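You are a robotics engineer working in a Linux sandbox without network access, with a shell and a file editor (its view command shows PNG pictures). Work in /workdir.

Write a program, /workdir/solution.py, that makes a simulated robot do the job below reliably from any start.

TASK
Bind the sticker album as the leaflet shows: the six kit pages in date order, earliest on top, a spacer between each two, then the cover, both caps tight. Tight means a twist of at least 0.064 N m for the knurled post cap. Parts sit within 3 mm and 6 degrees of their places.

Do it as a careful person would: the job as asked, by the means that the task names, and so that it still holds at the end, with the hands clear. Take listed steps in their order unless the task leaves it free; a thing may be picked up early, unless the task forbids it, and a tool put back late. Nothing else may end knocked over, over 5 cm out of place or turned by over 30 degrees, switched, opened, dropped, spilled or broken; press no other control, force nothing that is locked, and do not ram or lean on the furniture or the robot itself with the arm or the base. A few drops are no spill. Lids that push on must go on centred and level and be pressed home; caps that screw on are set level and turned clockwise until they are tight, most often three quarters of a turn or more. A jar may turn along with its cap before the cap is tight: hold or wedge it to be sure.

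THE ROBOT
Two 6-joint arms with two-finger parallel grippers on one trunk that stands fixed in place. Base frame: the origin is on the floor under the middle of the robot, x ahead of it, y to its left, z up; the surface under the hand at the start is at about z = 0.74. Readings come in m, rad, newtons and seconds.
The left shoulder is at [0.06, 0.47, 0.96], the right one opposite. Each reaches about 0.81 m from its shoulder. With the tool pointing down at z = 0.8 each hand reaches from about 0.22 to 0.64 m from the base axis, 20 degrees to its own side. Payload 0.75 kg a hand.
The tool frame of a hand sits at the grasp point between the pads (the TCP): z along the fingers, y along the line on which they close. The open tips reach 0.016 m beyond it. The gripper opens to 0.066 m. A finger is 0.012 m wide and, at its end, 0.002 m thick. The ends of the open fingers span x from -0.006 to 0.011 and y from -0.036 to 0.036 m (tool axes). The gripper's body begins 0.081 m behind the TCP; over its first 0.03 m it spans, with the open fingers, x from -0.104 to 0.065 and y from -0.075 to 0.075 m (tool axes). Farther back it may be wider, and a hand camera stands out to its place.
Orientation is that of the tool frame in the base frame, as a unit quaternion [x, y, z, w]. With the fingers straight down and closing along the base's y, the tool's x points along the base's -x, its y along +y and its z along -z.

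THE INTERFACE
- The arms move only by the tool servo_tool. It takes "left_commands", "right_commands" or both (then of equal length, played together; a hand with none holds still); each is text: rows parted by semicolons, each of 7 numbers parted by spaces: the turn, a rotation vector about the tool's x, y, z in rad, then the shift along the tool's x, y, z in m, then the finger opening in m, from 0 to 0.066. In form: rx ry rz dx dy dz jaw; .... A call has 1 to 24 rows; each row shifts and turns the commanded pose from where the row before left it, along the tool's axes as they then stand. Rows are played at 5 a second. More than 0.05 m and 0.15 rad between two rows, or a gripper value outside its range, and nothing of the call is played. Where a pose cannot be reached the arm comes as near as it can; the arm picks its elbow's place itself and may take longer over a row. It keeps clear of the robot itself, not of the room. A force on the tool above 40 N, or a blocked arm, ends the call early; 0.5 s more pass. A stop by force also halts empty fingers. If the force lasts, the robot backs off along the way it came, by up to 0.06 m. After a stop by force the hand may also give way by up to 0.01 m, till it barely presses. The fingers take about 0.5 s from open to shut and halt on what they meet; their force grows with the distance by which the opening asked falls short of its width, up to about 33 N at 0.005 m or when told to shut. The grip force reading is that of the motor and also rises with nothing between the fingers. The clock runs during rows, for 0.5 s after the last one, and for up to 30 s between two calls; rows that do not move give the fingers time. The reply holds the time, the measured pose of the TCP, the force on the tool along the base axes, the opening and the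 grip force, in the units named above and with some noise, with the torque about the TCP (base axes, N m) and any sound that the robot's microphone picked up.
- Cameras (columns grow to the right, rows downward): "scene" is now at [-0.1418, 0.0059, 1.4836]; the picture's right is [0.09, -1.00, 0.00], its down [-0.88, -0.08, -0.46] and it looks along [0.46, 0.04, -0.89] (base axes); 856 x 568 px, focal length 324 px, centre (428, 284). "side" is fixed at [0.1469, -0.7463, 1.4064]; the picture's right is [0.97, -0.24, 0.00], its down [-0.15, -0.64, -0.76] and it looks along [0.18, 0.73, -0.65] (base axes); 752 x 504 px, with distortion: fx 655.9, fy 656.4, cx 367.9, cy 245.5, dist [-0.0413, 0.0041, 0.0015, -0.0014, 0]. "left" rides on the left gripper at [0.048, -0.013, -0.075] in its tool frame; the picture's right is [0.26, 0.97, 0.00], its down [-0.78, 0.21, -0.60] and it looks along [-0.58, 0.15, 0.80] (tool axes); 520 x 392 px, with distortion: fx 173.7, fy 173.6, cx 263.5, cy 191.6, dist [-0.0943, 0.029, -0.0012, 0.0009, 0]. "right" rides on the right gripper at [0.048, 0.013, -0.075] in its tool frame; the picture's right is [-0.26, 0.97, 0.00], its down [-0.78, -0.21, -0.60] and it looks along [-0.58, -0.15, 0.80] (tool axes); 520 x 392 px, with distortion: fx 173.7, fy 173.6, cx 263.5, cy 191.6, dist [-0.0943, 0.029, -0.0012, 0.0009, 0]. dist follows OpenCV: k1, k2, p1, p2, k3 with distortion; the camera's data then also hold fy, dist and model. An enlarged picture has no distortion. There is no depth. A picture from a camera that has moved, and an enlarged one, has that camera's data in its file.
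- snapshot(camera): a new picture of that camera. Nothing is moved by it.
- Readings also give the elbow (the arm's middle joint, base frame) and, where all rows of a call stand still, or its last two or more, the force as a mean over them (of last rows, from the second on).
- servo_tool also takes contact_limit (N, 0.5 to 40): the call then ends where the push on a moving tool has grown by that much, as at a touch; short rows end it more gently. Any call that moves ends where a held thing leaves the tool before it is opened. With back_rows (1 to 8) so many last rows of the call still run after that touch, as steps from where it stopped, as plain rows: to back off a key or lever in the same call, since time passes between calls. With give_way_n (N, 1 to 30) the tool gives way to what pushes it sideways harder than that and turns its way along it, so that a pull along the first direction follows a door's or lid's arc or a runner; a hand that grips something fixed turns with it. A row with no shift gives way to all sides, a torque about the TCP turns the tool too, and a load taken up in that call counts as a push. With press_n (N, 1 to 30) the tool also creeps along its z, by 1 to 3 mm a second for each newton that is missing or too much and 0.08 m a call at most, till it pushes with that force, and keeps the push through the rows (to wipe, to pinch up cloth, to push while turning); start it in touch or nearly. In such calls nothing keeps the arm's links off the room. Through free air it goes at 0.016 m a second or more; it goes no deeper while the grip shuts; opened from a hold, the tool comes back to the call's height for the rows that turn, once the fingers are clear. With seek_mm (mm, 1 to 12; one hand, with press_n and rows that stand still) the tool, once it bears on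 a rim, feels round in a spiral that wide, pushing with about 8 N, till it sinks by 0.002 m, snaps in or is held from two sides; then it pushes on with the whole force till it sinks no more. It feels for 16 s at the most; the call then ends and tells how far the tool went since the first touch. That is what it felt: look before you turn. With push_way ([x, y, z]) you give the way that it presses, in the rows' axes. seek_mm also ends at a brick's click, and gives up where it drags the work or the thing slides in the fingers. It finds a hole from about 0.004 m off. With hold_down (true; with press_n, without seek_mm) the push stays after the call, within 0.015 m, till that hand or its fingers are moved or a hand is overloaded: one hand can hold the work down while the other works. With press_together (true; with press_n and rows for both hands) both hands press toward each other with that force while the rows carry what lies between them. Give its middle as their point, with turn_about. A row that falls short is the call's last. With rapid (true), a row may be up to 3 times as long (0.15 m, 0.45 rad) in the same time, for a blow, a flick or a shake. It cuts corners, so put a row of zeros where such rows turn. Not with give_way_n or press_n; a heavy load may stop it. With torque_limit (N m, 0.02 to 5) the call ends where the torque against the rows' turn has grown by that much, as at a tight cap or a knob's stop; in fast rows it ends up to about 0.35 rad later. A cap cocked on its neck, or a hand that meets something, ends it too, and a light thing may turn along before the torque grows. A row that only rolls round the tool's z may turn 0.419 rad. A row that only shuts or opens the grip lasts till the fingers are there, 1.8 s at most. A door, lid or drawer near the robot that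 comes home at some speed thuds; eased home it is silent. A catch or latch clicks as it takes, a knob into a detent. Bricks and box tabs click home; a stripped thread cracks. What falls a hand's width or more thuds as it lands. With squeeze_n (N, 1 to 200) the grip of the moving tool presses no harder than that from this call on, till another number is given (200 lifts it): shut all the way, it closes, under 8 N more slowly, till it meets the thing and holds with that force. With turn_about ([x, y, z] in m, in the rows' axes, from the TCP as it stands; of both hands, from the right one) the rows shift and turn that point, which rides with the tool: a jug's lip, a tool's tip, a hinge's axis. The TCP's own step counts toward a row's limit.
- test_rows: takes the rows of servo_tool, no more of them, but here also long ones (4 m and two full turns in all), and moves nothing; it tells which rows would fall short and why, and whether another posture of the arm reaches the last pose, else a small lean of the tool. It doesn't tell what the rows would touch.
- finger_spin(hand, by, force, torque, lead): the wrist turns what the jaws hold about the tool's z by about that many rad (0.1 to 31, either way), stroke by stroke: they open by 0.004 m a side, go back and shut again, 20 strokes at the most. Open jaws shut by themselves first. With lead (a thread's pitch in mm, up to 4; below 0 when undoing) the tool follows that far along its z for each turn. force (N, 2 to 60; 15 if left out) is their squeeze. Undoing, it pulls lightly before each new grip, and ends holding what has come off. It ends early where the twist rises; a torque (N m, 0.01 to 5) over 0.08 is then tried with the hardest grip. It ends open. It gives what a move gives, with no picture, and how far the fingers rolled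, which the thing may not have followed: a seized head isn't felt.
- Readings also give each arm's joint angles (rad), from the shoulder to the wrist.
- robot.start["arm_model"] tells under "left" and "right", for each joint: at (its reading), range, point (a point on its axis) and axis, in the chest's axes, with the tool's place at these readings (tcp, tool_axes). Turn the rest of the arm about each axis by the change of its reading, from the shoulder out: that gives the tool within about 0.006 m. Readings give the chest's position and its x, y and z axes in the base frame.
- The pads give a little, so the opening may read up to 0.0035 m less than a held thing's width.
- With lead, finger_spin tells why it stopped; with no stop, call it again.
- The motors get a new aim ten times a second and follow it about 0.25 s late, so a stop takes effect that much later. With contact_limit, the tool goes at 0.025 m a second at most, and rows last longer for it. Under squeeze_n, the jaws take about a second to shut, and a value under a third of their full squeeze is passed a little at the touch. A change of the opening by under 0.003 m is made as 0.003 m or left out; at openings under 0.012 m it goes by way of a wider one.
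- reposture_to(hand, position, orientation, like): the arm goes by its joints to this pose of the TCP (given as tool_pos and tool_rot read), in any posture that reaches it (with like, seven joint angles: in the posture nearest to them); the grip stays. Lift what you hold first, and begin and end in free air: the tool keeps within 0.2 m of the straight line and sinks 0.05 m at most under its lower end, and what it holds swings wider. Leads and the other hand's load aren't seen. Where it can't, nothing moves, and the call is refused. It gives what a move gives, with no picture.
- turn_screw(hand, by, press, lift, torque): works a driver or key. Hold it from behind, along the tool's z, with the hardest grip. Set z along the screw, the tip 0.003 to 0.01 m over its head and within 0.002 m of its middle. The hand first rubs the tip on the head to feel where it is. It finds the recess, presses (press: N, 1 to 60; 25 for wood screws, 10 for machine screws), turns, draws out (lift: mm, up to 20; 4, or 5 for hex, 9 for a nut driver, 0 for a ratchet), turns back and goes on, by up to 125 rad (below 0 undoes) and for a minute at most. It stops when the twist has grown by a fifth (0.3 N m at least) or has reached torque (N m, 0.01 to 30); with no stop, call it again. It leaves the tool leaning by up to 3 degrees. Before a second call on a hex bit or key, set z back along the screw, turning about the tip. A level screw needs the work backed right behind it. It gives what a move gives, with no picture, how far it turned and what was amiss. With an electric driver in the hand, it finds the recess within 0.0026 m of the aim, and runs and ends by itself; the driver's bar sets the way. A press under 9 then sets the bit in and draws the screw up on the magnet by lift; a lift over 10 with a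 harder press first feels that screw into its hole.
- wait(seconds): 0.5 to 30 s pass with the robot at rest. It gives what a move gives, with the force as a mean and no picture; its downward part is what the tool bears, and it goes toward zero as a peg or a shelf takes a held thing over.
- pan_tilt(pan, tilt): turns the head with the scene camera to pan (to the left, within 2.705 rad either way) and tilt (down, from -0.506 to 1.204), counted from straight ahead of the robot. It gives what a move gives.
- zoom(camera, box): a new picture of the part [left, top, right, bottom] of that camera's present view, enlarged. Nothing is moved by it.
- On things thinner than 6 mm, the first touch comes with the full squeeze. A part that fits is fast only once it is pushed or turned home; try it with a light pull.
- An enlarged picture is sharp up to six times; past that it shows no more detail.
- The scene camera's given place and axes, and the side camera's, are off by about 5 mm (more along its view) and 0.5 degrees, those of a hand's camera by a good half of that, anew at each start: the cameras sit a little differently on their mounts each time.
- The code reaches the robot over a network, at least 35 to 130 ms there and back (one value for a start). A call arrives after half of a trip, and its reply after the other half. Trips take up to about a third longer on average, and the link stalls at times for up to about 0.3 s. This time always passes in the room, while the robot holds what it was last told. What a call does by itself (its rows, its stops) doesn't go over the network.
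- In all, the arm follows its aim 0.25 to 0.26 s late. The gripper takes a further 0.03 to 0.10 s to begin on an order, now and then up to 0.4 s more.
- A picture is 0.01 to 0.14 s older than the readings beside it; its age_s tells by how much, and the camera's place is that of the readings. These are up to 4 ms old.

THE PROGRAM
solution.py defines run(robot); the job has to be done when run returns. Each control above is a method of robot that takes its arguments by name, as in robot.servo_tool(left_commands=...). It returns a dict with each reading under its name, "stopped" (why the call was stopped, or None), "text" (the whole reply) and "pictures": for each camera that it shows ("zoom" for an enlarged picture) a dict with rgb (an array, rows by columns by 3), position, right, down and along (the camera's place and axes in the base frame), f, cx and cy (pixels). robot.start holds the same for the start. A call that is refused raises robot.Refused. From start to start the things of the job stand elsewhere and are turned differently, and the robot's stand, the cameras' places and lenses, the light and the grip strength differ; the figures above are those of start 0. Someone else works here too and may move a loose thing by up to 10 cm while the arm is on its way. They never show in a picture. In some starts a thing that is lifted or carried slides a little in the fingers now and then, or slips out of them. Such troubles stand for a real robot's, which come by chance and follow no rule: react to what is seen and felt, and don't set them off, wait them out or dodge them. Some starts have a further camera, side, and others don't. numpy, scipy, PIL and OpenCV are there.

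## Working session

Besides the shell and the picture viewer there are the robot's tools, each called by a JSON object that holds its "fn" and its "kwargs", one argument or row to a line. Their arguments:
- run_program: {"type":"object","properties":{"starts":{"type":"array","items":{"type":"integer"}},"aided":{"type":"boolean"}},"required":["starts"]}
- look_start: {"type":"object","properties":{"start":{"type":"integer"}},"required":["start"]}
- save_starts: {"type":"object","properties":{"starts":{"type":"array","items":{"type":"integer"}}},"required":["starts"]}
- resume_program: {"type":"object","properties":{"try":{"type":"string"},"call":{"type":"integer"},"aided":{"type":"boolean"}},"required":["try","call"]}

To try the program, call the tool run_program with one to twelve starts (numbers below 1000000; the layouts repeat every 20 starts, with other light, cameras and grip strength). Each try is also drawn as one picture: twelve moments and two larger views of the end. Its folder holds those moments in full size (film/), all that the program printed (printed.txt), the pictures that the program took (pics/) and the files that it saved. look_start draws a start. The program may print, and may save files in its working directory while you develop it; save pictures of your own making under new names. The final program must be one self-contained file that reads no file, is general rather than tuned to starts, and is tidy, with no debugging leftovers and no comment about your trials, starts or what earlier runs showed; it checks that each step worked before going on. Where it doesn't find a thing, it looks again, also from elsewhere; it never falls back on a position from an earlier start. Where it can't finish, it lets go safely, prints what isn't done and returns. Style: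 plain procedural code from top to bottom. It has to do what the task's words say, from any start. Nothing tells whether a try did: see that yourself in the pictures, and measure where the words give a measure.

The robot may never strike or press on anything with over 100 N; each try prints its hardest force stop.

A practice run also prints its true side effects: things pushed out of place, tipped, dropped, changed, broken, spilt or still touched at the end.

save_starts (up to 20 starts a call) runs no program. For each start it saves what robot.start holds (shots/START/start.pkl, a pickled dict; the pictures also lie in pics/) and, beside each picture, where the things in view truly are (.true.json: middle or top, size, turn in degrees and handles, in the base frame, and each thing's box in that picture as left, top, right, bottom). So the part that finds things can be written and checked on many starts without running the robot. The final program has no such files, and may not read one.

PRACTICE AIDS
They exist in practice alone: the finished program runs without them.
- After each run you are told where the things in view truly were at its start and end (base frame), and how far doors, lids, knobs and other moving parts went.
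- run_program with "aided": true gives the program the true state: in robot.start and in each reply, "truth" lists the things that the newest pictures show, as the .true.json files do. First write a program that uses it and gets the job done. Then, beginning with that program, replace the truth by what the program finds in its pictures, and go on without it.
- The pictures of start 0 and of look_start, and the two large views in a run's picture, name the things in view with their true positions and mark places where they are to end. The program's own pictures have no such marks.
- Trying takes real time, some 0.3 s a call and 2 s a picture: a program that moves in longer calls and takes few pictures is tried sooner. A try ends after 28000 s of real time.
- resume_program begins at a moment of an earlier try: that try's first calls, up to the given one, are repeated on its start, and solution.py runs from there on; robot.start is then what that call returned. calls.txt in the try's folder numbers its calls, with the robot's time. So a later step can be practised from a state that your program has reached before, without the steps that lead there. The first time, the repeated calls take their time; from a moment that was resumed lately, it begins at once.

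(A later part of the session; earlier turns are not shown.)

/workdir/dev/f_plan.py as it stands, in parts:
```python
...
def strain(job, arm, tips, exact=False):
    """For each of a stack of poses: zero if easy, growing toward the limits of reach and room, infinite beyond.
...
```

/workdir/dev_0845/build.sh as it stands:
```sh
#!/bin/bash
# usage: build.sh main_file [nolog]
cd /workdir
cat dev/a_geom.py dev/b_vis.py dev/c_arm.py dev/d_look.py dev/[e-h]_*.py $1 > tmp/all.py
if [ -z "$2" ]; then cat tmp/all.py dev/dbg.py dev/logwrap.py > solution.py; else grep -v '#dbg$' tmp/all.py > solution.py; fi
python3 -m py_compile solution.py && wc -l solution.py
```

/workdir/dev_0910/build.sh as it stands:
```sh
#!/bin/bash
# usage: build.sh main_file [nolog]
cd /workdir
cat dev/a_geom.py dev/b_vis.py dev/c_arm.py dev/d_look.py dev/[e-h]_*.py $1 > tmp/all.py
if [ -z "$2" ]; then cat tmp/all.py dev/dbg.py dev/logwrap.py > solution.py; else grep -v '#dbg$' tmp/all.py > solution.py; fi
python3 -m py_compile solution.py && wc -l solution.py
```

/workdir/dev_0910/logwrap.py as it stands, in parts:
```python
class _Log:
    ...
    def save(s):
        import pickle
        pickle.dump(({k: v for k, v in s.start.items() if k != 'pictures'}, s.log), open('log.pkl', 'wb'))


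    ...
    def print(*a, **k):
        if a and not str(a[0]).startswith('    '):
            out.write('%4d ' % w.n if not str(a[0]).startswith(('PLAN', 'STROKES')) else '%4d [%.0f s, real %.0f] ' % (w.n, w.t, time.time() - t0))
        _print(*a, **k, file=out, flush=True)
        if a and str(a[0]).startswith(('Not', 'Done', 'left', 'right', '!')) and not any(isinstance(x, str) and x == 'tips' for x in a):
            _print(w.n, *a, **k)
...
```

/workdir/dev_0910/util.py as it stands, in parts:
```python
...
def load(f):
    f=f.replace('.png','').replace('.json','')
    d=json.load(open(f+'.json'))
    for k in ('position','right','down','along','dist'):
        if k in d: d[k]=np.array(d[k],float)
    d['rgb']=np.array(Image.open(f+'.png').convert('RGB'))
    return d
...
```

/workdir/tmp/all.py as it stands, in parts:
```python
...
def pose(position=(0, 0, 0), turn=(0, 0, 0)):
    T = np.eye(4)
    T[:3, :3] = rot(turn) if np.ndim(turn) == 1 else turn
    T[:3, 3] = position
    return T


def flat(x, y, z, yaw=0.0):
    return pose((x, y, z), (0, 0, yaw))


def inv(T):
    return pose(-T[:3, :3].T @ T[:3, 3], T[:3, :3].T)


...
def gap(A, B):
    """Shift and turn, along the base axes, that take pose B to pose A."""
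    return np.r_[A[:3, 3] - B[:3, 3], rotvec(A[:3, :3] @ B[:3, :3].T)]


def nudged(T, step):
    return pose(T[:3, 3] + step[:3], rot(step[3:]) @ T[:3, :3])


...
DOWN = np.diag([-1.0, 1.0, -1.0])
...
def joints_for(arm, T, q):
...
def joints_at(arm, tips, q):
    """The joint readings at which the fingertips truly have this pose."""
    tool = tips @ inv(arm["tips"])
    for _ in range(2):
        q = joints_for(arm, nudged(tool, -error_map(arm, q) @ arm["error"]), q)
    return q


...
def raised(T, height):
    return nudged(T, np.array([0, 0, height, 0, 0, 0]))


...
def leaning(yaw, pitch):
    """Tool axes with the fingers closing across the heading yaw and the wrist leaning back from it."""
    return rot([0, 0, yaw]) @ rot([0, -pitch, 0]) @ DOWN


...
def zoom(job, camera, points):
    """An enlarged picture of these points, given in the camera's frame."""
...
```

{"fn": "run_program", "kwargs": {
  "starts": [3213,3204,3210,3207,3201,3206,3209,3203,3205,3208],
  "aided": true
}}

```text
start 3213: the program ran to its end; ended at 194 s after 111 calls; force stops 0; side effects: none; picture: runs/050_start3213/film.png
truly, at the start (base frame, m): green winter kit page middle [0.441, 0.2, 0.759], turned -90.0 degrees; spacer strip middle [0.29, 0.28, 0.758], turned -90.0 degrees; purple moon kit page middle [0.441, -0.24, 0.759], turned -90.0 degrees; spacer strip middle [0.29, 0.19, 0.758], turned -90.0 degrees; orange pumpkin kit page middle [0.441, 0.024, 0.759], turned -90.0 degrees; spacer strip middle [0.29, 0.1, 0.758], turned -90.0 degrees; brown acorn kit page middle [0.441, 0.288, 0.759], turned -90.0 degrees; spacer strip middle [0.29, -0.23, 0.758], turned -90.0 degrees; blue school kit page middle [0.441, -0.328, 0.759], turned -90.0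 degrees; spacer strip middle [0.29, -0.32, 0.758], turned -90.0 degrees; red apple kit page middle [0.441, 0.112, 0.759], turned -90.0 degrees; album front cover middle [0.447, -0.152, 0.757], turned -90.0 degrees; knurled post cap middle [0.282, -0.012, 0.756], turned 10.0 degrees; knurled post cap middle [0.285, -0.099, 0.756], turned 90.0 degrees; album back cover middle [0.44, -0.064, 0.769], turned -90.0 degrees; album board middle [0.39, -0.02, 0.748], turned -90.0 degrees
truly, at the end (base frame, m): green winter kit page middle [0.441, 0.2, 0.759], turned -90.0 degrees; spacer strip middle [0.29, 0.28, 0.758], turned -90.0 degrees; purple moon kit page middle [0.441, -0.24, 0.759], turned -90.0 degrees; spacer strip middle [0.29, 0.19, 0.758], turned -90.0 degrees; orange pumpkin kit page middle [0.441, 0.024, 0.759], turned -90.0 degrees; spacer strip middle [0.29, 0.1, 0.758], turned -90.0 degrees; brown acorn kit page middle [0.441, 0.288, 0.759], turned -90.0 degrees; spacer strip middle [0.361, -0.174, 0.758], turned -90.0 degrees; blue school kit page middle [0.441, -0.328, 0.759], turned -90.0 degrees; spacer strip middle [0.29, -0.32, 0.758], turned -90.0 degrees; red apple kit page middle [0.441, 0.112, 0.759], turned -90.0 degrees; album front cover middle [0.447, -0.152, 0.757], turned -90.0 degrees; knurled post cap middle [0.282, -0.012, 0.756], turned 10.0 degrees; knurled post cap middle [0.285, -0.099, 0.756], turned 90.0 degrees
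0 ! mode spacer
35 ! dropping spacer 4 0.44
109 ! FAILED the spacer is not at its place on the posts and does not lie about either

start 3204: the program ran to its end; ended at 238 s after 167 calls; force stops 0; side effects: none; picture: runs/050_start3204/film.png
truly, at the start (base frame, m): green winter kit page middle [0.441, 0.2, 0.759], turned -90.0 degrees; spacer strip middle [0.29, 0.28, 0.758], turned -90.0 degrees; purple moon kit page middle [0.441, -0.24, 0.759], turned -90.0 degrees; spacer strip middle [0.29, 0.19, 0.758], turned -90.0 degrees; orange pumpkin kit page middle [0.441, 0.024, 0.759], turned -90.0 degrees; spacer strip middle [0.29, 0.1, 0.758], turned -90.0 degrees; brown acorn kit page middle [0.441, 0.288, 0.759], turned -90.0 degrees; spacer strip middle [0.29, -0.23, 0.758], turned -90.0 degrees; blue school kit page middle [0.441, -0.328, 0.759], turned -90.0 degrees; spacer strip middle [0.29, -0.32, 0.758], turned -90.0 degrees; red apple kit page middle [0.441, 0.112, 0.759], turned -90.0 degrees; album front cover middle [0.447, -0.152, 0.757], turned -90.0 degrees; knurled post cap middle [0.285, -0.029, 0.756], turned 90.0 degrees; knurled post cap middle [0.285, -0.099, 0.756], turned 90.0 degrees; album board middle [0.39, -0.02, 0.748], turned -90.0 degrees; album back cover middle [0.44, -0.064, 0.769], turned -90.0 degrees
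truly, at the end (base frame, m): green winter kit page middle [0.441, 0.2, 0.759], turned -90.0 degrees; spacer strip middle [0.29, 0.28, 0.758], turned -90.0 degrees; purple moon kit page middle [0.441, -0.24, 0.759], turned -90.0 degrees; spacer strip middle [0.29, 0.19, 0.758], turned -90.0 degrees; orange pumpkin kit page middle [0.441, 0.024, 0.759], turned -90.0 degrees; spacer strip middle [0.29, 0.1, 0.758], turned -90.0 degrees; brown acorn kit page middle [0.441, 0.288, 0.759], turned -90.0 degrees; spacer strip middle [0.519, -0.063, 0.753], turned -89.0 degrees; blue school kit page middle [0.441, -0.328, 0.759], turned -90.0 degrees; spacer strip middle [0.519, -0.063, 0.756], turned -89.0 degrees; red apple kit page middle [0.441, 0.112, 0.759], turned -90.0 degrees; album front cover middle [0.447, -0.152, 0.757], turned -90.0 degrees; knurled post cap middle [0.285, -0.029, 0.756], turned 90.0 degrees; knurled post cap middle [0.285, -0.099, 0.756], turned 90.0 degrees
0 ! mode spacer
36 ! dropping spacer 4 0.11
100 ! recovered spacer
118 ! dropping spacer 4 0.42
167 ! recovered spacer

start 3210: the program ran to its end; ended at 235 s after 166 calls; force stops 0; side effects: none; picture: runs/050_start3210/film.png
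truly, at the start (base frame, m): green winter kit page middle [0.491, 0.15, 0.759], turned -90.0 degrees; spacer strip middle [0.34, 0.23, 0.758], turned -90.0 degrees; purple moon kit page middle [0.491, -0.29, 0.759], turned -90.0 degrees; spacer strip middle [0.34, 0.14, 0.758], turned -90.0 degrees; orange pumpkin kit page middle [0.491, -0.026, 0.759], turned -90.0 degrees; spacer strip middle [0.34, 0.05, 0.758], turned -90.0 degrees; brown acorn kit page middle [0.491, 0.238, 0.759], turned -90.0 degrees; spacer strip middle [0.34, -0.28, 0.758], turned -90.0 degrees; blue school kit page middle [0.491, -0.378, 0.759], turned -90.0 degrees; spacer strip middle [0.34, -0.37, 0.758], turned -90.0 degrees; red apple kit page middle [0.491, 0.062, 0.759], turned -90.0 degrees; album front cover middle [0.497, -0.202, 0.757], turned -90.0 degrees; knurled post cap middle [0.353, -0.085, 0.756], turned -48.0 degrees; knurled post cap middle [0.335, -0.149, 0.756], turned 90.0 degrees; album back cover middle [0.49, -0.114, 0.769], turned -90.0 degrees; album board middle [0.44, -0.07, 0.748], turned -90.0 degrees
truly, at the end (base frame, m): green winter kit page middle [0.491, 0.15, 0.759], turned -90.0 degrees; spacer strip middle [0.34, 0.23, 0.758], turned -90.0 degrees; purple moon kit page middle [0.491, -0.29, 0.759], turned -90.0 degrees; spacer strip middle [0.34, 0.14, 0.758], turned -90.0 degrees; orange pumpkin kit page middle [0.491, -0.026, 0.759], turned -90.0 degrees; spacer strip middle [0.568, -0.113, 0.753], turned -90.0 degrees; brown acorn kit page middle [0.491, 0.238, 0.759], turned -90.0 degrees; spacer strip middle [0.569, -0.113, 0.756], turned -90.0 degrees; blue school kit page middle [0.491, -0.378, 0.759], turned -90.0 degrees; spacer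 strip middle [0.34, -0.37, 0.758], turned -90.0 degrees; red apple kit page middle [0.491, 0.062, 0.759], turned -90.0 degrees; album front cover middle [0.497, -0.202, 0.757], turned -90.0 degrees; knurled post cap middle [0.353, -0.085, 0.756], turned -48.0 degrees; knurled post cap middle [0.335, -0.149, 0.756], turned 90.0 degrees
0 ! mode spacer
30 ! dropping spacer 1 0.53
102 ! recovered spacer
120 ! dropping spacer 3 0.48
166 ! recovered spacer

start 3207: the program ran to its end; ended at 251 s after 184 calls; force stops 0; side effects: none; picture: runs/050_start3207/film.png
truly, at the start (base frame, m): green winter kit page middle [0.441, 0.2, 0.759], turned -90.0 degrees; spacer strip middle [0.29, 0.28, 0.758], turned -90.0 degrees; purple moon kit page middle [0.441, -0.24, 0.759], turned -90.0 degrees; spacer strip middle [0.29, 0.19, 0.758], turned -90.0 degrees; orange pumpkin kit page middle [0.441, 0.024, 0.759], turned -90.0 degrees; spacer strip middle [0.29, 0.1, 0.758], turned -90.0 degrees; brown acorn kit page middle [0.441, 0.288, 0.759], turned -90.0 degrees; spacer strip middle [0.29, -0.23, 0.758], turned -90.0 degrees; blue school kit page middle [0.441, -0.328, 0.759], turned -90.0 degrees; spacer strip middle [0.29, -0.32, 0.758], turned -90.0 degrees; red apple kit page middle [0.441, 0.112, 0.759], turned -90.0 degrees; album front cover middle [0.447, -0.152, 0.757], turned -90.0 degrees; knurled post cap middle [0.285, -0.029, 0.756], turned 90.0 degrees; knurled post cap middle [0.284, -0.089, 0.756], turned 75.0 degrees; album back cover middle [0.44, -0.064, 0.769], turned -90.0 degrees; album board middle [0.39, -0.02, 0.748], turned -90.0 degrees
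truly, at the end (base frame, m): green winter kit page middle [0.441, -0.063, 0.754], turned -90.0 degrees; spacer strip middle [0.29, 0.28, 0.758], turned -90.0 degrees; purple moon kit page middle [0.441, -0.064, 0.758], turned -90.0 degrees; spacer strip middle [0.29, 0.19, 0.758], turned -90.0 degrees; orange pumpkin kit page middle [0.441, 0.024, 0.759], turned -90.0 degrees; spacer strip middle [0.29, 0.1, 0.758], turned -90.0 degrees; brown acorn kit page middle [0.441, 0.288, 0.759], turned -90.0 degrees; spacer strip middle [0.519, -0.064, 0.755], turned -90.0 degrees; blue school kit page middle [0.441, -0.328, 0.759], turned -90.0 degrees; spacer strip middle [0.29, -0.32, 0.758], turned -90.0 degrees; red apple kit page middle [0.441, 0.112, 0.759], turned -90.0 degrees; album front cover middle [0.447, -0.152, 0.757], turned -90.0 degrees; knurled post cap middle [0.285, -0.029, 0.756], turned 90.0 degrees; knurled post cap middle [0.284, -0.089, 0.756], turned 75.0 degrees
0 ! mode page
57 ! recovered green
70 ! dropping spacer 1 0.43
122 ! recovered spacer
135 ! dropping purple 0.33
184 ! recovered purple

start 3201: the program ran to its end; ended at 323 s after 219 calls; force stops 0; side effects: none; picture: runs/050_start3201/film.png
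truly, at the start (base frame, m): green winter kit page middle [0.441, 0.15, 0.759], turned -90.0 degrees; spacer strip middle [0.29, 0.23, 0.758], turned -90.0 degrees; purple moon kit page middle [0.441, -0.29, 0.759], turned -90.0 degrees; spacer strip middle [0.29, 0.14, 0.758], turned -90.0 degrees; orange pumpkin kit page middle [0.441, -0.026, 0.759], turned -90.0 degrees; spacer strip middle [0.29, 0.05, 0.758], turned -90.0 degrees; brown acorn kit page middle [0.441, 0.238, 0.759], turned -90.0 degrees; spacer strip middle [0.29, -0.28, 0.758], turned -90.0 degrees; blue school kit page middle [0.441, -0.378, 0.759], turned -90.0 degrees; spacer strip middle [0.29, -0.37, 0.758], turned -90.0 degrees; red apple kit page middle [0.441, 0.062, 0.759], turned -90.0 degrees; album front cover middle [0.447, -0.202, 0.757], turned -90.0 degrees; knurled post cap middle [0.285, -0.079, 0.756], turned 90.0 degrees; knurled post cap middle [0.285, -0.149, 0.756], turned 90.0 degrees; album back cover middle [0.44, -0.114, 0.769], turned -90.0 degrees; album board middle [0.39, -0.07, 0.748], turned -90.0 degrees
truly, at the end (base frame, m): green winter kit page middle [0.441, -0.113, 0.754], turned -90.0 degrees; spacer strip middle [0.29, 0.23, 0.758], turned -90.0 degrees; purple moon kit page middle [0.441, -0.114, 0.758], turned -90.0 degrees; spacer strip middle [0.29, 0.14, 0.758], turned -90.0 degrees; orange pumpkin kit page middle [0.441, -0.026, 0.759], turned -90.0 degrees; spacer strip middle [0.519, -0.114, 0.755], turned -90.0 degrees; brown acorn kit page middle [0.441, 0.238, 0.759], turned -90.0 degrees; spacer strip middle [0.29, -0.28, 0.758], turned -90.0 degrees; blue school kit page middle [0.441, -0.378, 0.759], turned -90.0 degrees; spacer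 strip middle [0.29, -0.37, 0.758], turned -90.0 degrees; red apple kit page middle [0.441, 0.062, 0.759], turned -90.0 degrees; album front cover middle [0.447, -0.203, 0.757], turned -90.0 degrees; knurled post cap middle [0.285, -0.079, 0.756], turned 90.0 degrees; knurled post cap middle [0.285, -0.149, 0.756], turned 90.0 degrees
0 ! mode page
81 ! recovered green
94 ! dropping spacer 1 0.40
146 ! recovered spacer
165 ! dropping purple 0.60
219 ! recovered purple

start 3206: the program ran to its end; ended at 230 s after 173 calls; force stops 0; side effects: none; picture: runs/050_start3206/film.png
truly, at the start (base frame, m): green winter kit page middle [0.441, 0.15, 0.759], turned -90.0 degrees; spacer strip middle [0.29, 0.23, 0.758], turned -90.0 degrees; purple moon kit page middle [0.441, -0.29, 0.759], turned -90.0 degrees; spacer strip middle [0.29, 0.14, 0.758], turned -90.0 degrees; orange pumpkin kit page middle [0.441, -0.026, 0.759], turned -90.0 degrees; spacer strip middle [0.29, 0.05, 0.758], turned -90.0 degrees; brown acorn kit page middle [0.441, 0.238, 0.759], turned -90.0 degrees; spacer strip middle [0.29, -0.28, 0.758], turned -90.0 degrees; blue school kit page middle [0.441, -0.378, 0.759], turned -90.0 degrees; spacer strip middle [0.29, -0.37, 0.758], turned -90.0 degrees; red apple kit page middle [0.441, 0.062, 0.759], turned -90.0 degrees; album front cover middle [0.447, -0.202, 0.757], turned -90.0 degrees; knurled post cap middle [0.285, -0.079, 0.756], turned 90.0 degrees; knurled post cap middle [0.285, -0.149, 0.756], turned 90.0 degrees; album back cover middle [0.44, -0.114, 0.769], turned -90.0 degrees; album board middle [0.39, -0.07, 0.748], turned -90.0 degrees
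truly, at the end (base frame, m): green winter kit page middle [0.442, -0.114, 0.754], turned -90.0 degrees; spacer strip middle [0.29, 0.23, 0.758], turned -90.0 degrees; purple moon kit page middle [0.441, -0.29, 0.759], turned -90.0 degrees; spacer strip middle [0.29, 0.14, 0.758], turned -90.0 degrees; orange pumpkin kit page middle [0.441, -0.026, 0.759], turned -90.0 degrees; spacer strip middle [0.519, -0.114, 0.755], turned -90.0 degrees; brown acorn kit page middle [0.441, 0.238, 0.759], turned -90.0 degrees; spacer strip middle [0.29, -0.28, 0.758], turned -90.0 degrees; blue school kit page middle [0.441, -0.378, 0.759], turned -90.0 degrees; spacer strip middle [0.29, -0.37, 0.758], turned -90.0 degrees; red apple kit page middle [0.441, 0.062, 0.759], turned -90.0 degrees; album front cover middle [0.447, -0.202, 0.757], turned -90.0 degrees; knurled post cap middle [0.285, -0.079, 0.756], turned 90.0 degrees; knurled post cap middle [0.285, -0.149, 0.756], turned 90.0 degrees
0 ! mode page
95 ! recovered green
108 ! dropping spacer 3 0.49
173 ! recovered spacer

start 3209: the program ran to its end; ended at 156 s after 81 calls; force stops 0; side effects: none; picture: runs/050_start3209/film.png
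truly, at the start (base frame, m): green winter kit page middle [0.441, 0.15, 0.759], turned -90.0 degrees; spacer strip middle [0.29, 0.23, 0.758], turned -90.0 degrees; purple moon kit page middle [0.441, -0.29, 0.759], turned -90.0 degrees; spacer strip middle [0.29, 0.14, 0.758], turned -90.0 degrees; orange pumpkin kit page middle [0.441, -0.026, 0.759], turned -90.0 degrees; spacer strip middle [0.29, 0.05, 0.758], turned -90.0 degrees; brown acorn kit page middle [0.441, 0.238, 0.759], turned -90.0 degrees; spacer strip middle [0.29, -0.28, 0.758], turned -90.0 degrees; blue school kit page middle [0.441, -0.378, 0.759], turned -90.0 degrees; spacer strip middle [0.29, -0.37, 0.758], turned -90.0 degrees; red apple kit page middle [0.441, 0.062, 0.759], turned -90.0 degrees; album front cover middle [0.447, -0.202, 0.757], turned -90.0 degrees; knurled post cap middle [0.285, -0.079, 0.756], turned 90.0 degrees; knurled post cap middle [0.275, -0.134, 0.756], turned 108.0 degrees; album board middle [0.39, -0.07, 0.748], turned -90.0 degrees; album back cover middle [0.44, -0.114, 0.769], turned -90.0 degrees
truly, at the end (base frame, m): green winter kit page middle [0.264, -0.003, 0.758], turned 164.0 degrees; spacer strip middle [0.29, 0.23, 0.758], turned -90.0 degrees; purple moon kit page middle [0.441, -0.29, 0.759], turned -90.0 degrees; spacer strip middle [0.29, 0.14, 0.758], turned -90.0 degrees; orange pumpkin kit page middle [0.441, -0.026, 0.759], turned -90.0 degrees; spacer strip middle [0.293, 0.048, 0.759], turned -95.0 degrees; brown acorn kit page middle [0.441, 0.238, 0.759], turned -90.0 degrees; spacer strip middle [0.29, -0.28, 0.758], turned -90.0 degrees; blue school kit page middle [0.441, -0.378, 0.759], turned -90.0 degrees; spacer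 strip middle [0.29, -0.37, 0.758], turned -90.0 degrees; red apple kit page middle [0.441, 0.062, 0.759], turned -90.0 degrees; album front cover middle [0.447, -0.202, 0.757], turned -90.0 degrees; knurled post cap middle [0.285, -0.079, 0.756], turned 90.0 degrees; knurled post cap middle [0.275, -0.134, 0.756], turned 108.0 degrees
0 ! mode page
73 left arm stopped: stopped in row 24 (left hand): the held thing left the tool; the commanded pose is now the measured one
81 ! FAILED the green could not be put on the posts

start 3203: the program ran to its end; ended at 284 s after 228 calls; force stops 0; side effects: none; picture: runs/050_start3203/film.png
truly, at the start (base frame, m): green winter kit page middle [0.441, 0.3, 0.759], turned -90.0 degrees; spacer strip middle [0.29, 0.38, 0.758], turned -90.0 degrees; purple moon kit page middle [0.441, -0.14, 0.759], turned -90.0 degrees; spacer strip middle [0.29, 0.29, 0.758], turned -90.0 degrees; orange pumpkin kit page middle [0.441, 0.124, 0.759], turned -90.0 degrees; spacer strip middle [0.29, 0.2, 0.758], turned -90.0 degrees; brown acorn kit page middle [0.441, 0.388, 0.759], turned -90.0 degrees; spacer strip middle [0.29, -0.13, 0.758], turned -90.0 degrees; blue school kit page middle [0.441, -0.228, 0.759], turned -90.0 degrees; spacer strip middle [0.29, -0.22, 0.758], turned -90.0 degrees; red apple kit page middle [0.441, 0.212, 0.759], turned -90.0 degrees; album front cover middle [0.447, -0.052, 0.757], turned -90.0 degrees; knurled post cap middle [0.285, 0.071, 0.756], turned 90.0 degrees; knurled post cap middle [0.285, 0.001, 0.756], turned 90.0 degrees; album back cover middle [0.44, 0.036, 0.769], turned -90.0 degrees; album board middle [0.39, 0.08, 0.748], turned -90.0 degrees
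truly, at the end (base frame, m): green winter kit page middle [0.441, 0.3, 0.759], turned -90.0 degrees; spacer strip middle [0.29, 0.38, 0.758], turned -90.0 degrees; purple moon kit page middle [0.441, -0.14, 0.759], turned -90.0 degrees; spacer strip middle [0.29, 0.29, 0.758], turned -90.0 degrees; orange pumpkin kit page middle [0.441, 0.124, 0.759], turned -90.0 degrees; spacer strip middle [0.29, 0.2, 0.758], turned -90.0 degrees; brown acorn kit page middle [0.441, 0.388, 0.759], turned -90.0 degrees; spacer strip middle [0.29, -0.13, 0.758], turned -90.0 degrees; blue school kit page middle [0.441, -0.228, 0.759], turned -90.0 degrees; spacer strip middle [0.29, -0.22, 0.758], turned -90.0 degrees; red apple kit page middle [0.441, 0.212, 0.759], turned -90.0 degrees; album front cover middle [0.447, 0.036, 0.754], turned -90.0 degrees; knurled post cap middle [0.519, 0.017, 0.791], turned 30.0 degrees; knurled post cap middle [0.519, 0.055, 0.791], turned 115.0 degrees
0 ! mode cap
70 ! dropping cap 0 0.30
133 ! recovered cap
153 ! dropping cap 1 0.35
226 ! recovered cap

start 3205: the program ran to its end; ended at 266 s after 211 calls; force stops 0; side effects: none; picture: runs/050_start3205/film.png
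truly, at the start (base frame, m): green winter kit page middle [0.441, 0.2, 0.759], turned -90.0 degrees; spacer strip middle [0.29, 0.28, 0.758], turned -90.0 degrees; purple moon kit page middle [0.441, -0.24, 0.759], turned -90.0 degrees; spacer strip middle [0.29, 0.19, 0.758], turned -90.0 degrees; orange pumpkin kit page middle [0.441, 0.024, 0.759], turned -90.0 degrees; spacer strip middle [0.29, 0.1, 0.758], turned -90.0 degrees; brown acorn kit page middle [0.441, 0.288, 0.759], turned -90.0 degrees; spacer strip middle [0.29, -0.23, 0.758], turned -90.0 degrees; blue school kit page middle [0.441, -0.328, 0.759], turned -90.0 degrees; spacer strip middle [0.29, -0.32, 0.758], turned -90.0 degrees; red apple kit page middle [0.441, 0.112, 0.759], turned -90.0 degrees; album front cover middle [0.447, -0.152, 0.757], turned -90.0 degrees; knurled post cap middle [0.285, -0.029, 0.756], turned 90.0 degrees; knurled post cap middle [0.284, -0.107, 0.756], turned -166.0 degrees; album board middle [0.39, -0.02, 0.748], turned -90.0 degrees; album back cover middle [0.44, -0.064, 0.769], turned -90.0 degrees
truly, at the end (base frame, m): green winter kit page middle [0.441, 0.2, 0.759], turned -90.0 degrees; spacer strip middle [0.29, 0.28, 0.758], turned -90.0 degrees; purple moon kit page middle [0.441, -0.24, 0.759], turned -90.0 degrees; spacer strip middle [0.29, 0.19, 0.758], turned -90.0 degrees; orange pumpkin kit page middle [0.441, 0.024, 0.759], turned -90.0 degrees; spacer strip middle [0.29, 0.1, 0.758], turned -90.0 degrees; brown acorn kit page middle [0.441, 0.288, 0.759], turned -90.0 degrees; spacer strip middle [0.29, -0.23, 0.758], turned -90.0 degrees; blue school kit page middle [0.441, -0.328, 0.759], turned -90.0 degrees; spacer strip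 middle [0.29, -0.32, 0.758], turned -90.0 degrees; red apple kit page middle [0.441, 0.112, 0.759], turned -90.0 degrees; album front cover middle [0.447, -0.064, 0.754], turned -90.0 degrees; knurled post cap middle [0.519, -0.045, 0.791], turned 36.0 degrees; knurled post cap middle [0.519, -0.083, 0.791], turned 161.0 degrees
0 ! mode cap
74 ! dropping cap 0 0.44
142 ! recovered cap
156 ! dropping cap 1 0.32
209 ! recovered cap

start 3208: the program ran to its end; ended at 290 s after 242 calls; force stops 0; side effects: none; picture: runs/050_start3208/film.png
truly, at the start (base frame, m): green winter kit page middle [0.491, 0.2, 0.759], turned -90.0 degrees; spacer strip middle [0.34, 0.28, 0.758], turned -90.0 degrees; purple moon kit page middle [0.491, -0.24, 0.759], turned -90.0 degrees; spacer strip middle [0.34, 0.19, 0.758], turned -90.0 degrees; orange pumpkin kit page middle [0.491, 0.024, 0.759], turned -90.0 degrees; spacer strip middle [0.34, 0.1, 0.758], turned -90.0 degrees; brown acorn kit page middle [0.491, 0.288, 0.759], turned -90.0 degrees; spacer strip middle [0.34, -0.23, 0.758], turned -90.0 degrees; blue school kit page middle [0.491, -0.328, 0.759], turned -90.0 degrees; spacer strip middle [0.34, -0.32, 0.758], turned -90.0 degrees; red apple kit page middle [0.491, 0.112, 0.759], turned -90.0 degrees; album front cover middle [0.497, -0.152, 0.757], turned -90.0 degrees; knurled post cap middle [0.335, -0.029, 0.756], turned 90.0 degrees; knurled post cap middle [0.335, -0.099, 0.756], turned 90.0 degrees; album board middle [0.44, -0.02, 0.748], turned -90.0 degrees; album back cover middle [0.49, -0.064, 0.769], turned -90.0 degrees
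truly, at the end (base frame, m): green winter kit page middle [0.491, 0.2, 0.759], turned -90.0 degrees; spacer strip middle [0.34, 0.28, 0.758], turned -90.0 degrees; purple moon kit page middle [0.491, -0.24, 0.759], turned -90.0 degrees; spacer strip middle [0.34, 0.19, 0.758], turned -90.0 degrees; orange pumpkin kit page middle [0.491, 0.024, 0.759], turned -90.0 degrees; spacer strip middle [0.34, 0.1, 0.758], turned -90.0 degrees; brown acorn kit page middle [0.491, 0.288, 0.759], turned -90.0 degrees; spacer strip middle [0.34, -0.23, 0.758], turned -90.0 degrees; blue school kit page middle [0.491, -0.328, 0.759], turned -90.0 degrees; spacer strip middle [0.34, -0.32, 0.758], turned -90.0 degrees; red apple kit page middle [0.491, 0.112, 0.759], turned -90.0 degrees; album front cover middle [0.497, -0.065, 0.754], turned -90.0 degrees; knurled post cap middle [0.569, -0.083, 0.791], turned 75.0 degrees; knurled post cap middle [0.569, -0.045, 0.791], turned 69.0 degrees
0 ! mode cap
70 ! dropping cap 1 0.30
142 ! recovered cap
177 ! dropping cap 0 0.48
240 ! recovered cap
```

```bash
cd /workdir; for s in 3209 3206; do echo == $s; sed '/recovered green/q' runs/050_start$s/debug.txt | grep -v "look\|cap score\|grip 1.00\|side 0.0\|lined" | sed 's/ parts .*green \(\[[^;]*\).*/ parts green \1/' | cut -c1-200; done; echo; grep -v "look\|cap score" runs/050_start3213/debug.txt | sed -n '/dropping/,$p' | cut -c1-330 | head -12; python3 - <<'P'
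from PIL import Image
import glob
fs=[f for f in sorted(glob.glob('/workdir/runs/050_start3213/pics/*zoom.png'))]
print([f[-12:-9] for f in fs]); print([f[-12:-9] for f in sorted(glob.glob('/workdir/runs/050_start3209/pics/*zoom.png'))])
P
```

```text
== 3209
   0 ! mode page
   6 left tips 18 [ 2.03  0.64 18.12] [ 0.18  0.   -0.09]
  12 right tips 18 [ 0.96 -3.65 19.85] [-0.1   0.   -0.12]
  16   parts green [129. 220.   8.] [-0.  0.  0.]
  16 [13 s, real 46] PLAN green left cost 18.5 x -70 pitch 0 (array([-0.14,  0.24,  0.  ]), 90)
  24   lying green 1.00 [ 0.   0.1  0.3 -0.2 -0.3  0. ] 0.0
  24   over [-0.7 -0.2 10.5  0.2  0.4 -0. ]
  25   sunk [-1.1  0.4 -1.7  0.3  0.6 -0. ] extra 0.0 [-0.2 -0.2  1.6]
  26   width 55.1
  42   sunk [-1.6  1.  -1.  -0.3  0.4 -0.3] extra 0.0 [0.  1.  1.4]
  47   parts green [-142.  239.   -0.] [ 0.  0. 90.]
  47 [62 s, real 140] PLAN green right cost 3.6 x -70 pitch 0 direct yaws 89 -0 d 516
  54   lying green 1.00 [-0.1 -0.   0.6  0.4  0.4  0.1] 0.0
  54   over [-1.  -0.1  9.6  0.5 -0.3 -0. ]
  54 Trying again: the right arm does not reach there
  59   parts green [-142.  239.   -0.] [ 0.  0. 90.]
  59 [90 s, real 214] PLAN green left cost 21.7 x -70 pitch 0 (array([-0.14, -0.04,  0.  ]), -90)
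  66   lying green 0.96 [-0.1 -0.   0.4  0.4 -0.1  0. ] 0.0
  66   over [ 0.6  0.5 12.8 -0.2  0.3  0.3]
  67   sunk [0.2 1.3 0.1 0.1 0.  0.1] extra 0.0 [0.3 0.2 2.1]
  68   width 55.1
  73 left arm stopped: stopped in row 24 (left hand): the held thing left the tool; the commanded pose is now the measured one
  77   parts green [-143.   -9.    8.] [  -0.    1. -105.]
  77 Trying again: the green lies out of reach
  79   parts green [-143.   -9.    8.] [   0.    1. -105.]
  79 Trying again: the green lies out of reach
  81   parts green [-143.   -9.    8.] [   0.    1. -105.]
  81 ! FAILED the green could not be put on the posts
END sim 129 real 369
== 3206
   0 ! mode page
   6 left tips 18 [ 4.9  -0.61 14.49] [-0.07  0.02  0.26]
  12 right tips 18 [ 5.44  1.75 13.62] [-0.18 -0.01  0.15]
  16   parts green [129. 220.   8.] [-0. -0. -0.]
  16 [12 s, real 38] PLAN green left cost 18.2 x -70 pitch 0 (array([-0.14, -0.05,  0.  ]), -90)
  24   lying green 1.00 [ 0.   0.   0.4 -0.2 -0.4 -0. ] 0.0
  24   over [-0.4 -0.2 10.7 -0.   0.1  0.2]
  25   sunk [ 0.1 -0.9 -0.6 -0.   0.   0.1] extra 0.0 [0.7 0.7 2.3]
  26   width 55.2
  33   grip 0.96 [ 0.  -0.  -0.  -0.  -0.2  0. ]
  38   grip 0.98 [-0. -0. -0. -0.  0. -0.]
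  42   sunk [ 1.1 -0.1  0.2  0.2 -0.3  0.1] extra 0.0 [-2.9  4.8  0.3]
  47   parts green [-145.  -49.   -0.] [ -0.   0. -90.]
  47 [62 s, real 152] PLAN green right cost 4.0 x -70 pitch 0 direct yaws -90 0 d 532
  54   lying green 0.94 [ 0.1  0.2  0.7 -0.4 -0.1  0.1] 0.0
  54   over [-0.2  0.7 10.1 -0.   0.1 -0.2]
  55   sunk [ 0.9  1.5  0.2  0.3 -0.3  0. ] extra 0.0 [0.2 0.9 0.7]
  56   width 55.2
  59   grip 0.98 [-0.4 -0.8  1.1 -0.4 -1.1 -0.3]
  91 TAP green 0 0.0045 [-0.2  0.1 35.2 -0.2 -0.1  0.1] [-0.3 -0.1 35.3 -0.2 -0.1  0.1] [1.4 1.5 1.8]
  95 SEATED green 1.00 [ 0.  -0.1  0.8  0.4 -0.  -0.2]
  95 ! recovered green

  35 ! dropping spacer 4 0.44
  41 SEATED spacer 0.22 [ 0.   0.2 -2.3  0.7 -0.3  0.8]
  43   parts cover [ 129. -132.    8.] [ 0.  0. -0.]; spacer 0 [-100.  120.    8.] [ 0. -0.  0.]; spacer 1 [-100.  210.    8.] [ 0. -0. -0.]; spacer 2 [-100.  300.    8.] [ 0. -0. -0.]; spacer 3 [-100. -300.    8.] [-0. -0.  0.]; red [129. 132.   8.] [-0.  0.  0.]; green [129. 220.   8.] [-0.  0.  0.]; brown [129. 308.   8.] [-0
  54   pressed [-0.3  0.3 27.4 -0.2 -0.   0. ] [0.5 1.  1.5]
  55   pressed [-0.1  0.7 20.6 -0.1 -0.   0.1] [1.3 1.6 0.2]
  56   pressed [ 0.2  0.7 12.8 -0.1 -0.2  0.2] [0.9 1.3 0.9]
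  57   pressed [-0.2  0.1  5.2 -0.2 -0.1 -0. ] [1.4 0.5 1.2]
  58   pressed [-0.3 -0.2 -2.7 -0.1 -0.1 -0.1] [-0.3  0.8  1.3]
  61 SEATED spacer 0.24 [ 0.  -0.  -2.4  0.6 -0.4  0.7]
  63   parts cover [ 129. -132.    8.] [ 0.  0. -0.]; spacer 0 [-100. -300.    8.] [-0. -0.  0.]; spacer 1 [-100.  210.    8.] [ 0. -0. -0.]; spacer 2 [-100.  120.    8.] [ 0. -0.  0.]; spacer 3 [-100.  300.    8.] [ 0. -0. -0.]; red [129. 132.   8.] [-0.  0.  0.]; green [129. 220.   8.] [-0.  0.  0.]; brown [129. 308.   8.] [-0
  74   pressed [-3.2  0.2 27.1  0.1  0.6 -0.2] [-0.7 -1.1  1.7]
  75   pressed [-2.7 -0.8 17.6 -0.4  0.7 -0.1] [-3.6 -4.8  0.1]
['007', '014', '017', '018', '028', '034', '040', '049', '050', '051', '073', '074', '075', '096', '097', '098', '102', '103', '108', '109']
['007', '014', '017', '018', '028', '034', '039', '044', '054', '055', '063', '069', '070', '078', '084', '090', '091', '092', '094', '095', '097']
```

```bash
cd /workdir && cat tmp/t10.py; cat > tmp/cu.py <<'P'
import sys,glob; sys.path.insert(0,'dev'); args=sys.argv[1:]; sys.argv=['x']
from plan_test import *
np.set_printoptions(precision=3,suppress=True,linewidth=200)
job=pickle.load(open('runs/050_start3209/job.pkl','rb'))
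arm=job['arms'][1]; print(arm['range'].T, arm['points'][1], arm['error'][12:15])
T=job['board']@flat(-.142,.239,0,np.pi/2); tips=T@pose((-.07,0,0),leaning(0,0))
q=np.array(arm['at']); a=pose((.33,-.1,.9),DOWN)
q=joints_for(arm,a,q)
for z in (.03,.013,0):
  for s in np.linspace(0,1,8): q=joints_at(arm,nudged(a,s*gap(raised(tips,z),a)),q)
  print(z,q,strain(job,arm,raised(tips,z)[None]), np.linalg.norm((raised(tips,z)@inv(arm['tips'])@(0,0,-.1997,1))[:3]-arm['error'][12:15]-arm['points'][1]))
P
dev/build.sh dev/main.py; python3 tmp/cu.py; python3 - <<'P'
from PIL import Image
fs=['runs/050_start3213/pics/051_zoom.png','runs/050_start3213/pics/103_zoom.png','runs/050_start3213/pics/109_zoom.png','runs/050_start3209/pics/090_zoom.png']
W=Image.new('RGB',(1700,1140))
for i,f in enumerate(fs):
    im=Image.open(f).convert('RGB'); im.thumbnail((850,570)); W.paste(im,(850*(i%2),570*(i//2)))
W.save('tmp/a.png')
P
```

```text
import sys,time,glob,pickle; sys.path.insert(0,'/workdir/dev'); sys.argv=['x','solution.py']; import board_test as B, numpy as np, util, cv2, replay
G=B.G; globals().update({k:v for k,v in G.items() if k not in('print','__name__')}); G['print']=lambda *a:print(*a) if a[0]=='PLAN' else 0
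for run,p,fix in (('044_start3100',44,None),('044_start3102',None,43)):
    job=pickle.load(open(f'runs/{run}/job.pkl','rb')); F=replay.Fake(run)
    fs=[f'runs/{run}/pics/%03d_zoom.png'%k for k in (p,p+1)] if p else [F.files[fix-1],F.files[fix]]
    job['robot']=B.R(fs); t=time.time(); survey(job); print(time.time()-t)
    for n,T in job['parts'].items():
        if n.startswith('spacer'): print(n,((inv(job['board'])@T)[:3,3]*1000).round(),(rotvec(inv(job['board'])@T)*57.3).round())
    for a in job['arms']: a['misses']={'take':0,'thread':0}
    t=time.time(); plan_carry(job,strays(job,named(job,'spacer'))[:1],raised(job['back'],.003)); print(time.time()-t)
1840 solution.py
[[-3.054 -1.815  0.035 -3.054 -1.833 -3.054]
 [ 3.054  1.222  3.107  3.054  2.199  3.054]] [ 0.06 -0.47  0.96] [-0.004 -0.017  0.004]
0.03 [ 1.27   1.239  0.362 -0.034  1.53  -0.329] [inf] 0.6015511633586743
0.013 [ 1.27   1.254  0.389 -0.034  1.488 -0.329] [inf] 0.6008205137744833
0 [ 1.27   1.271  0.397 -0.034  1.462 -0.329] [inf] 0.6005859523817383
```

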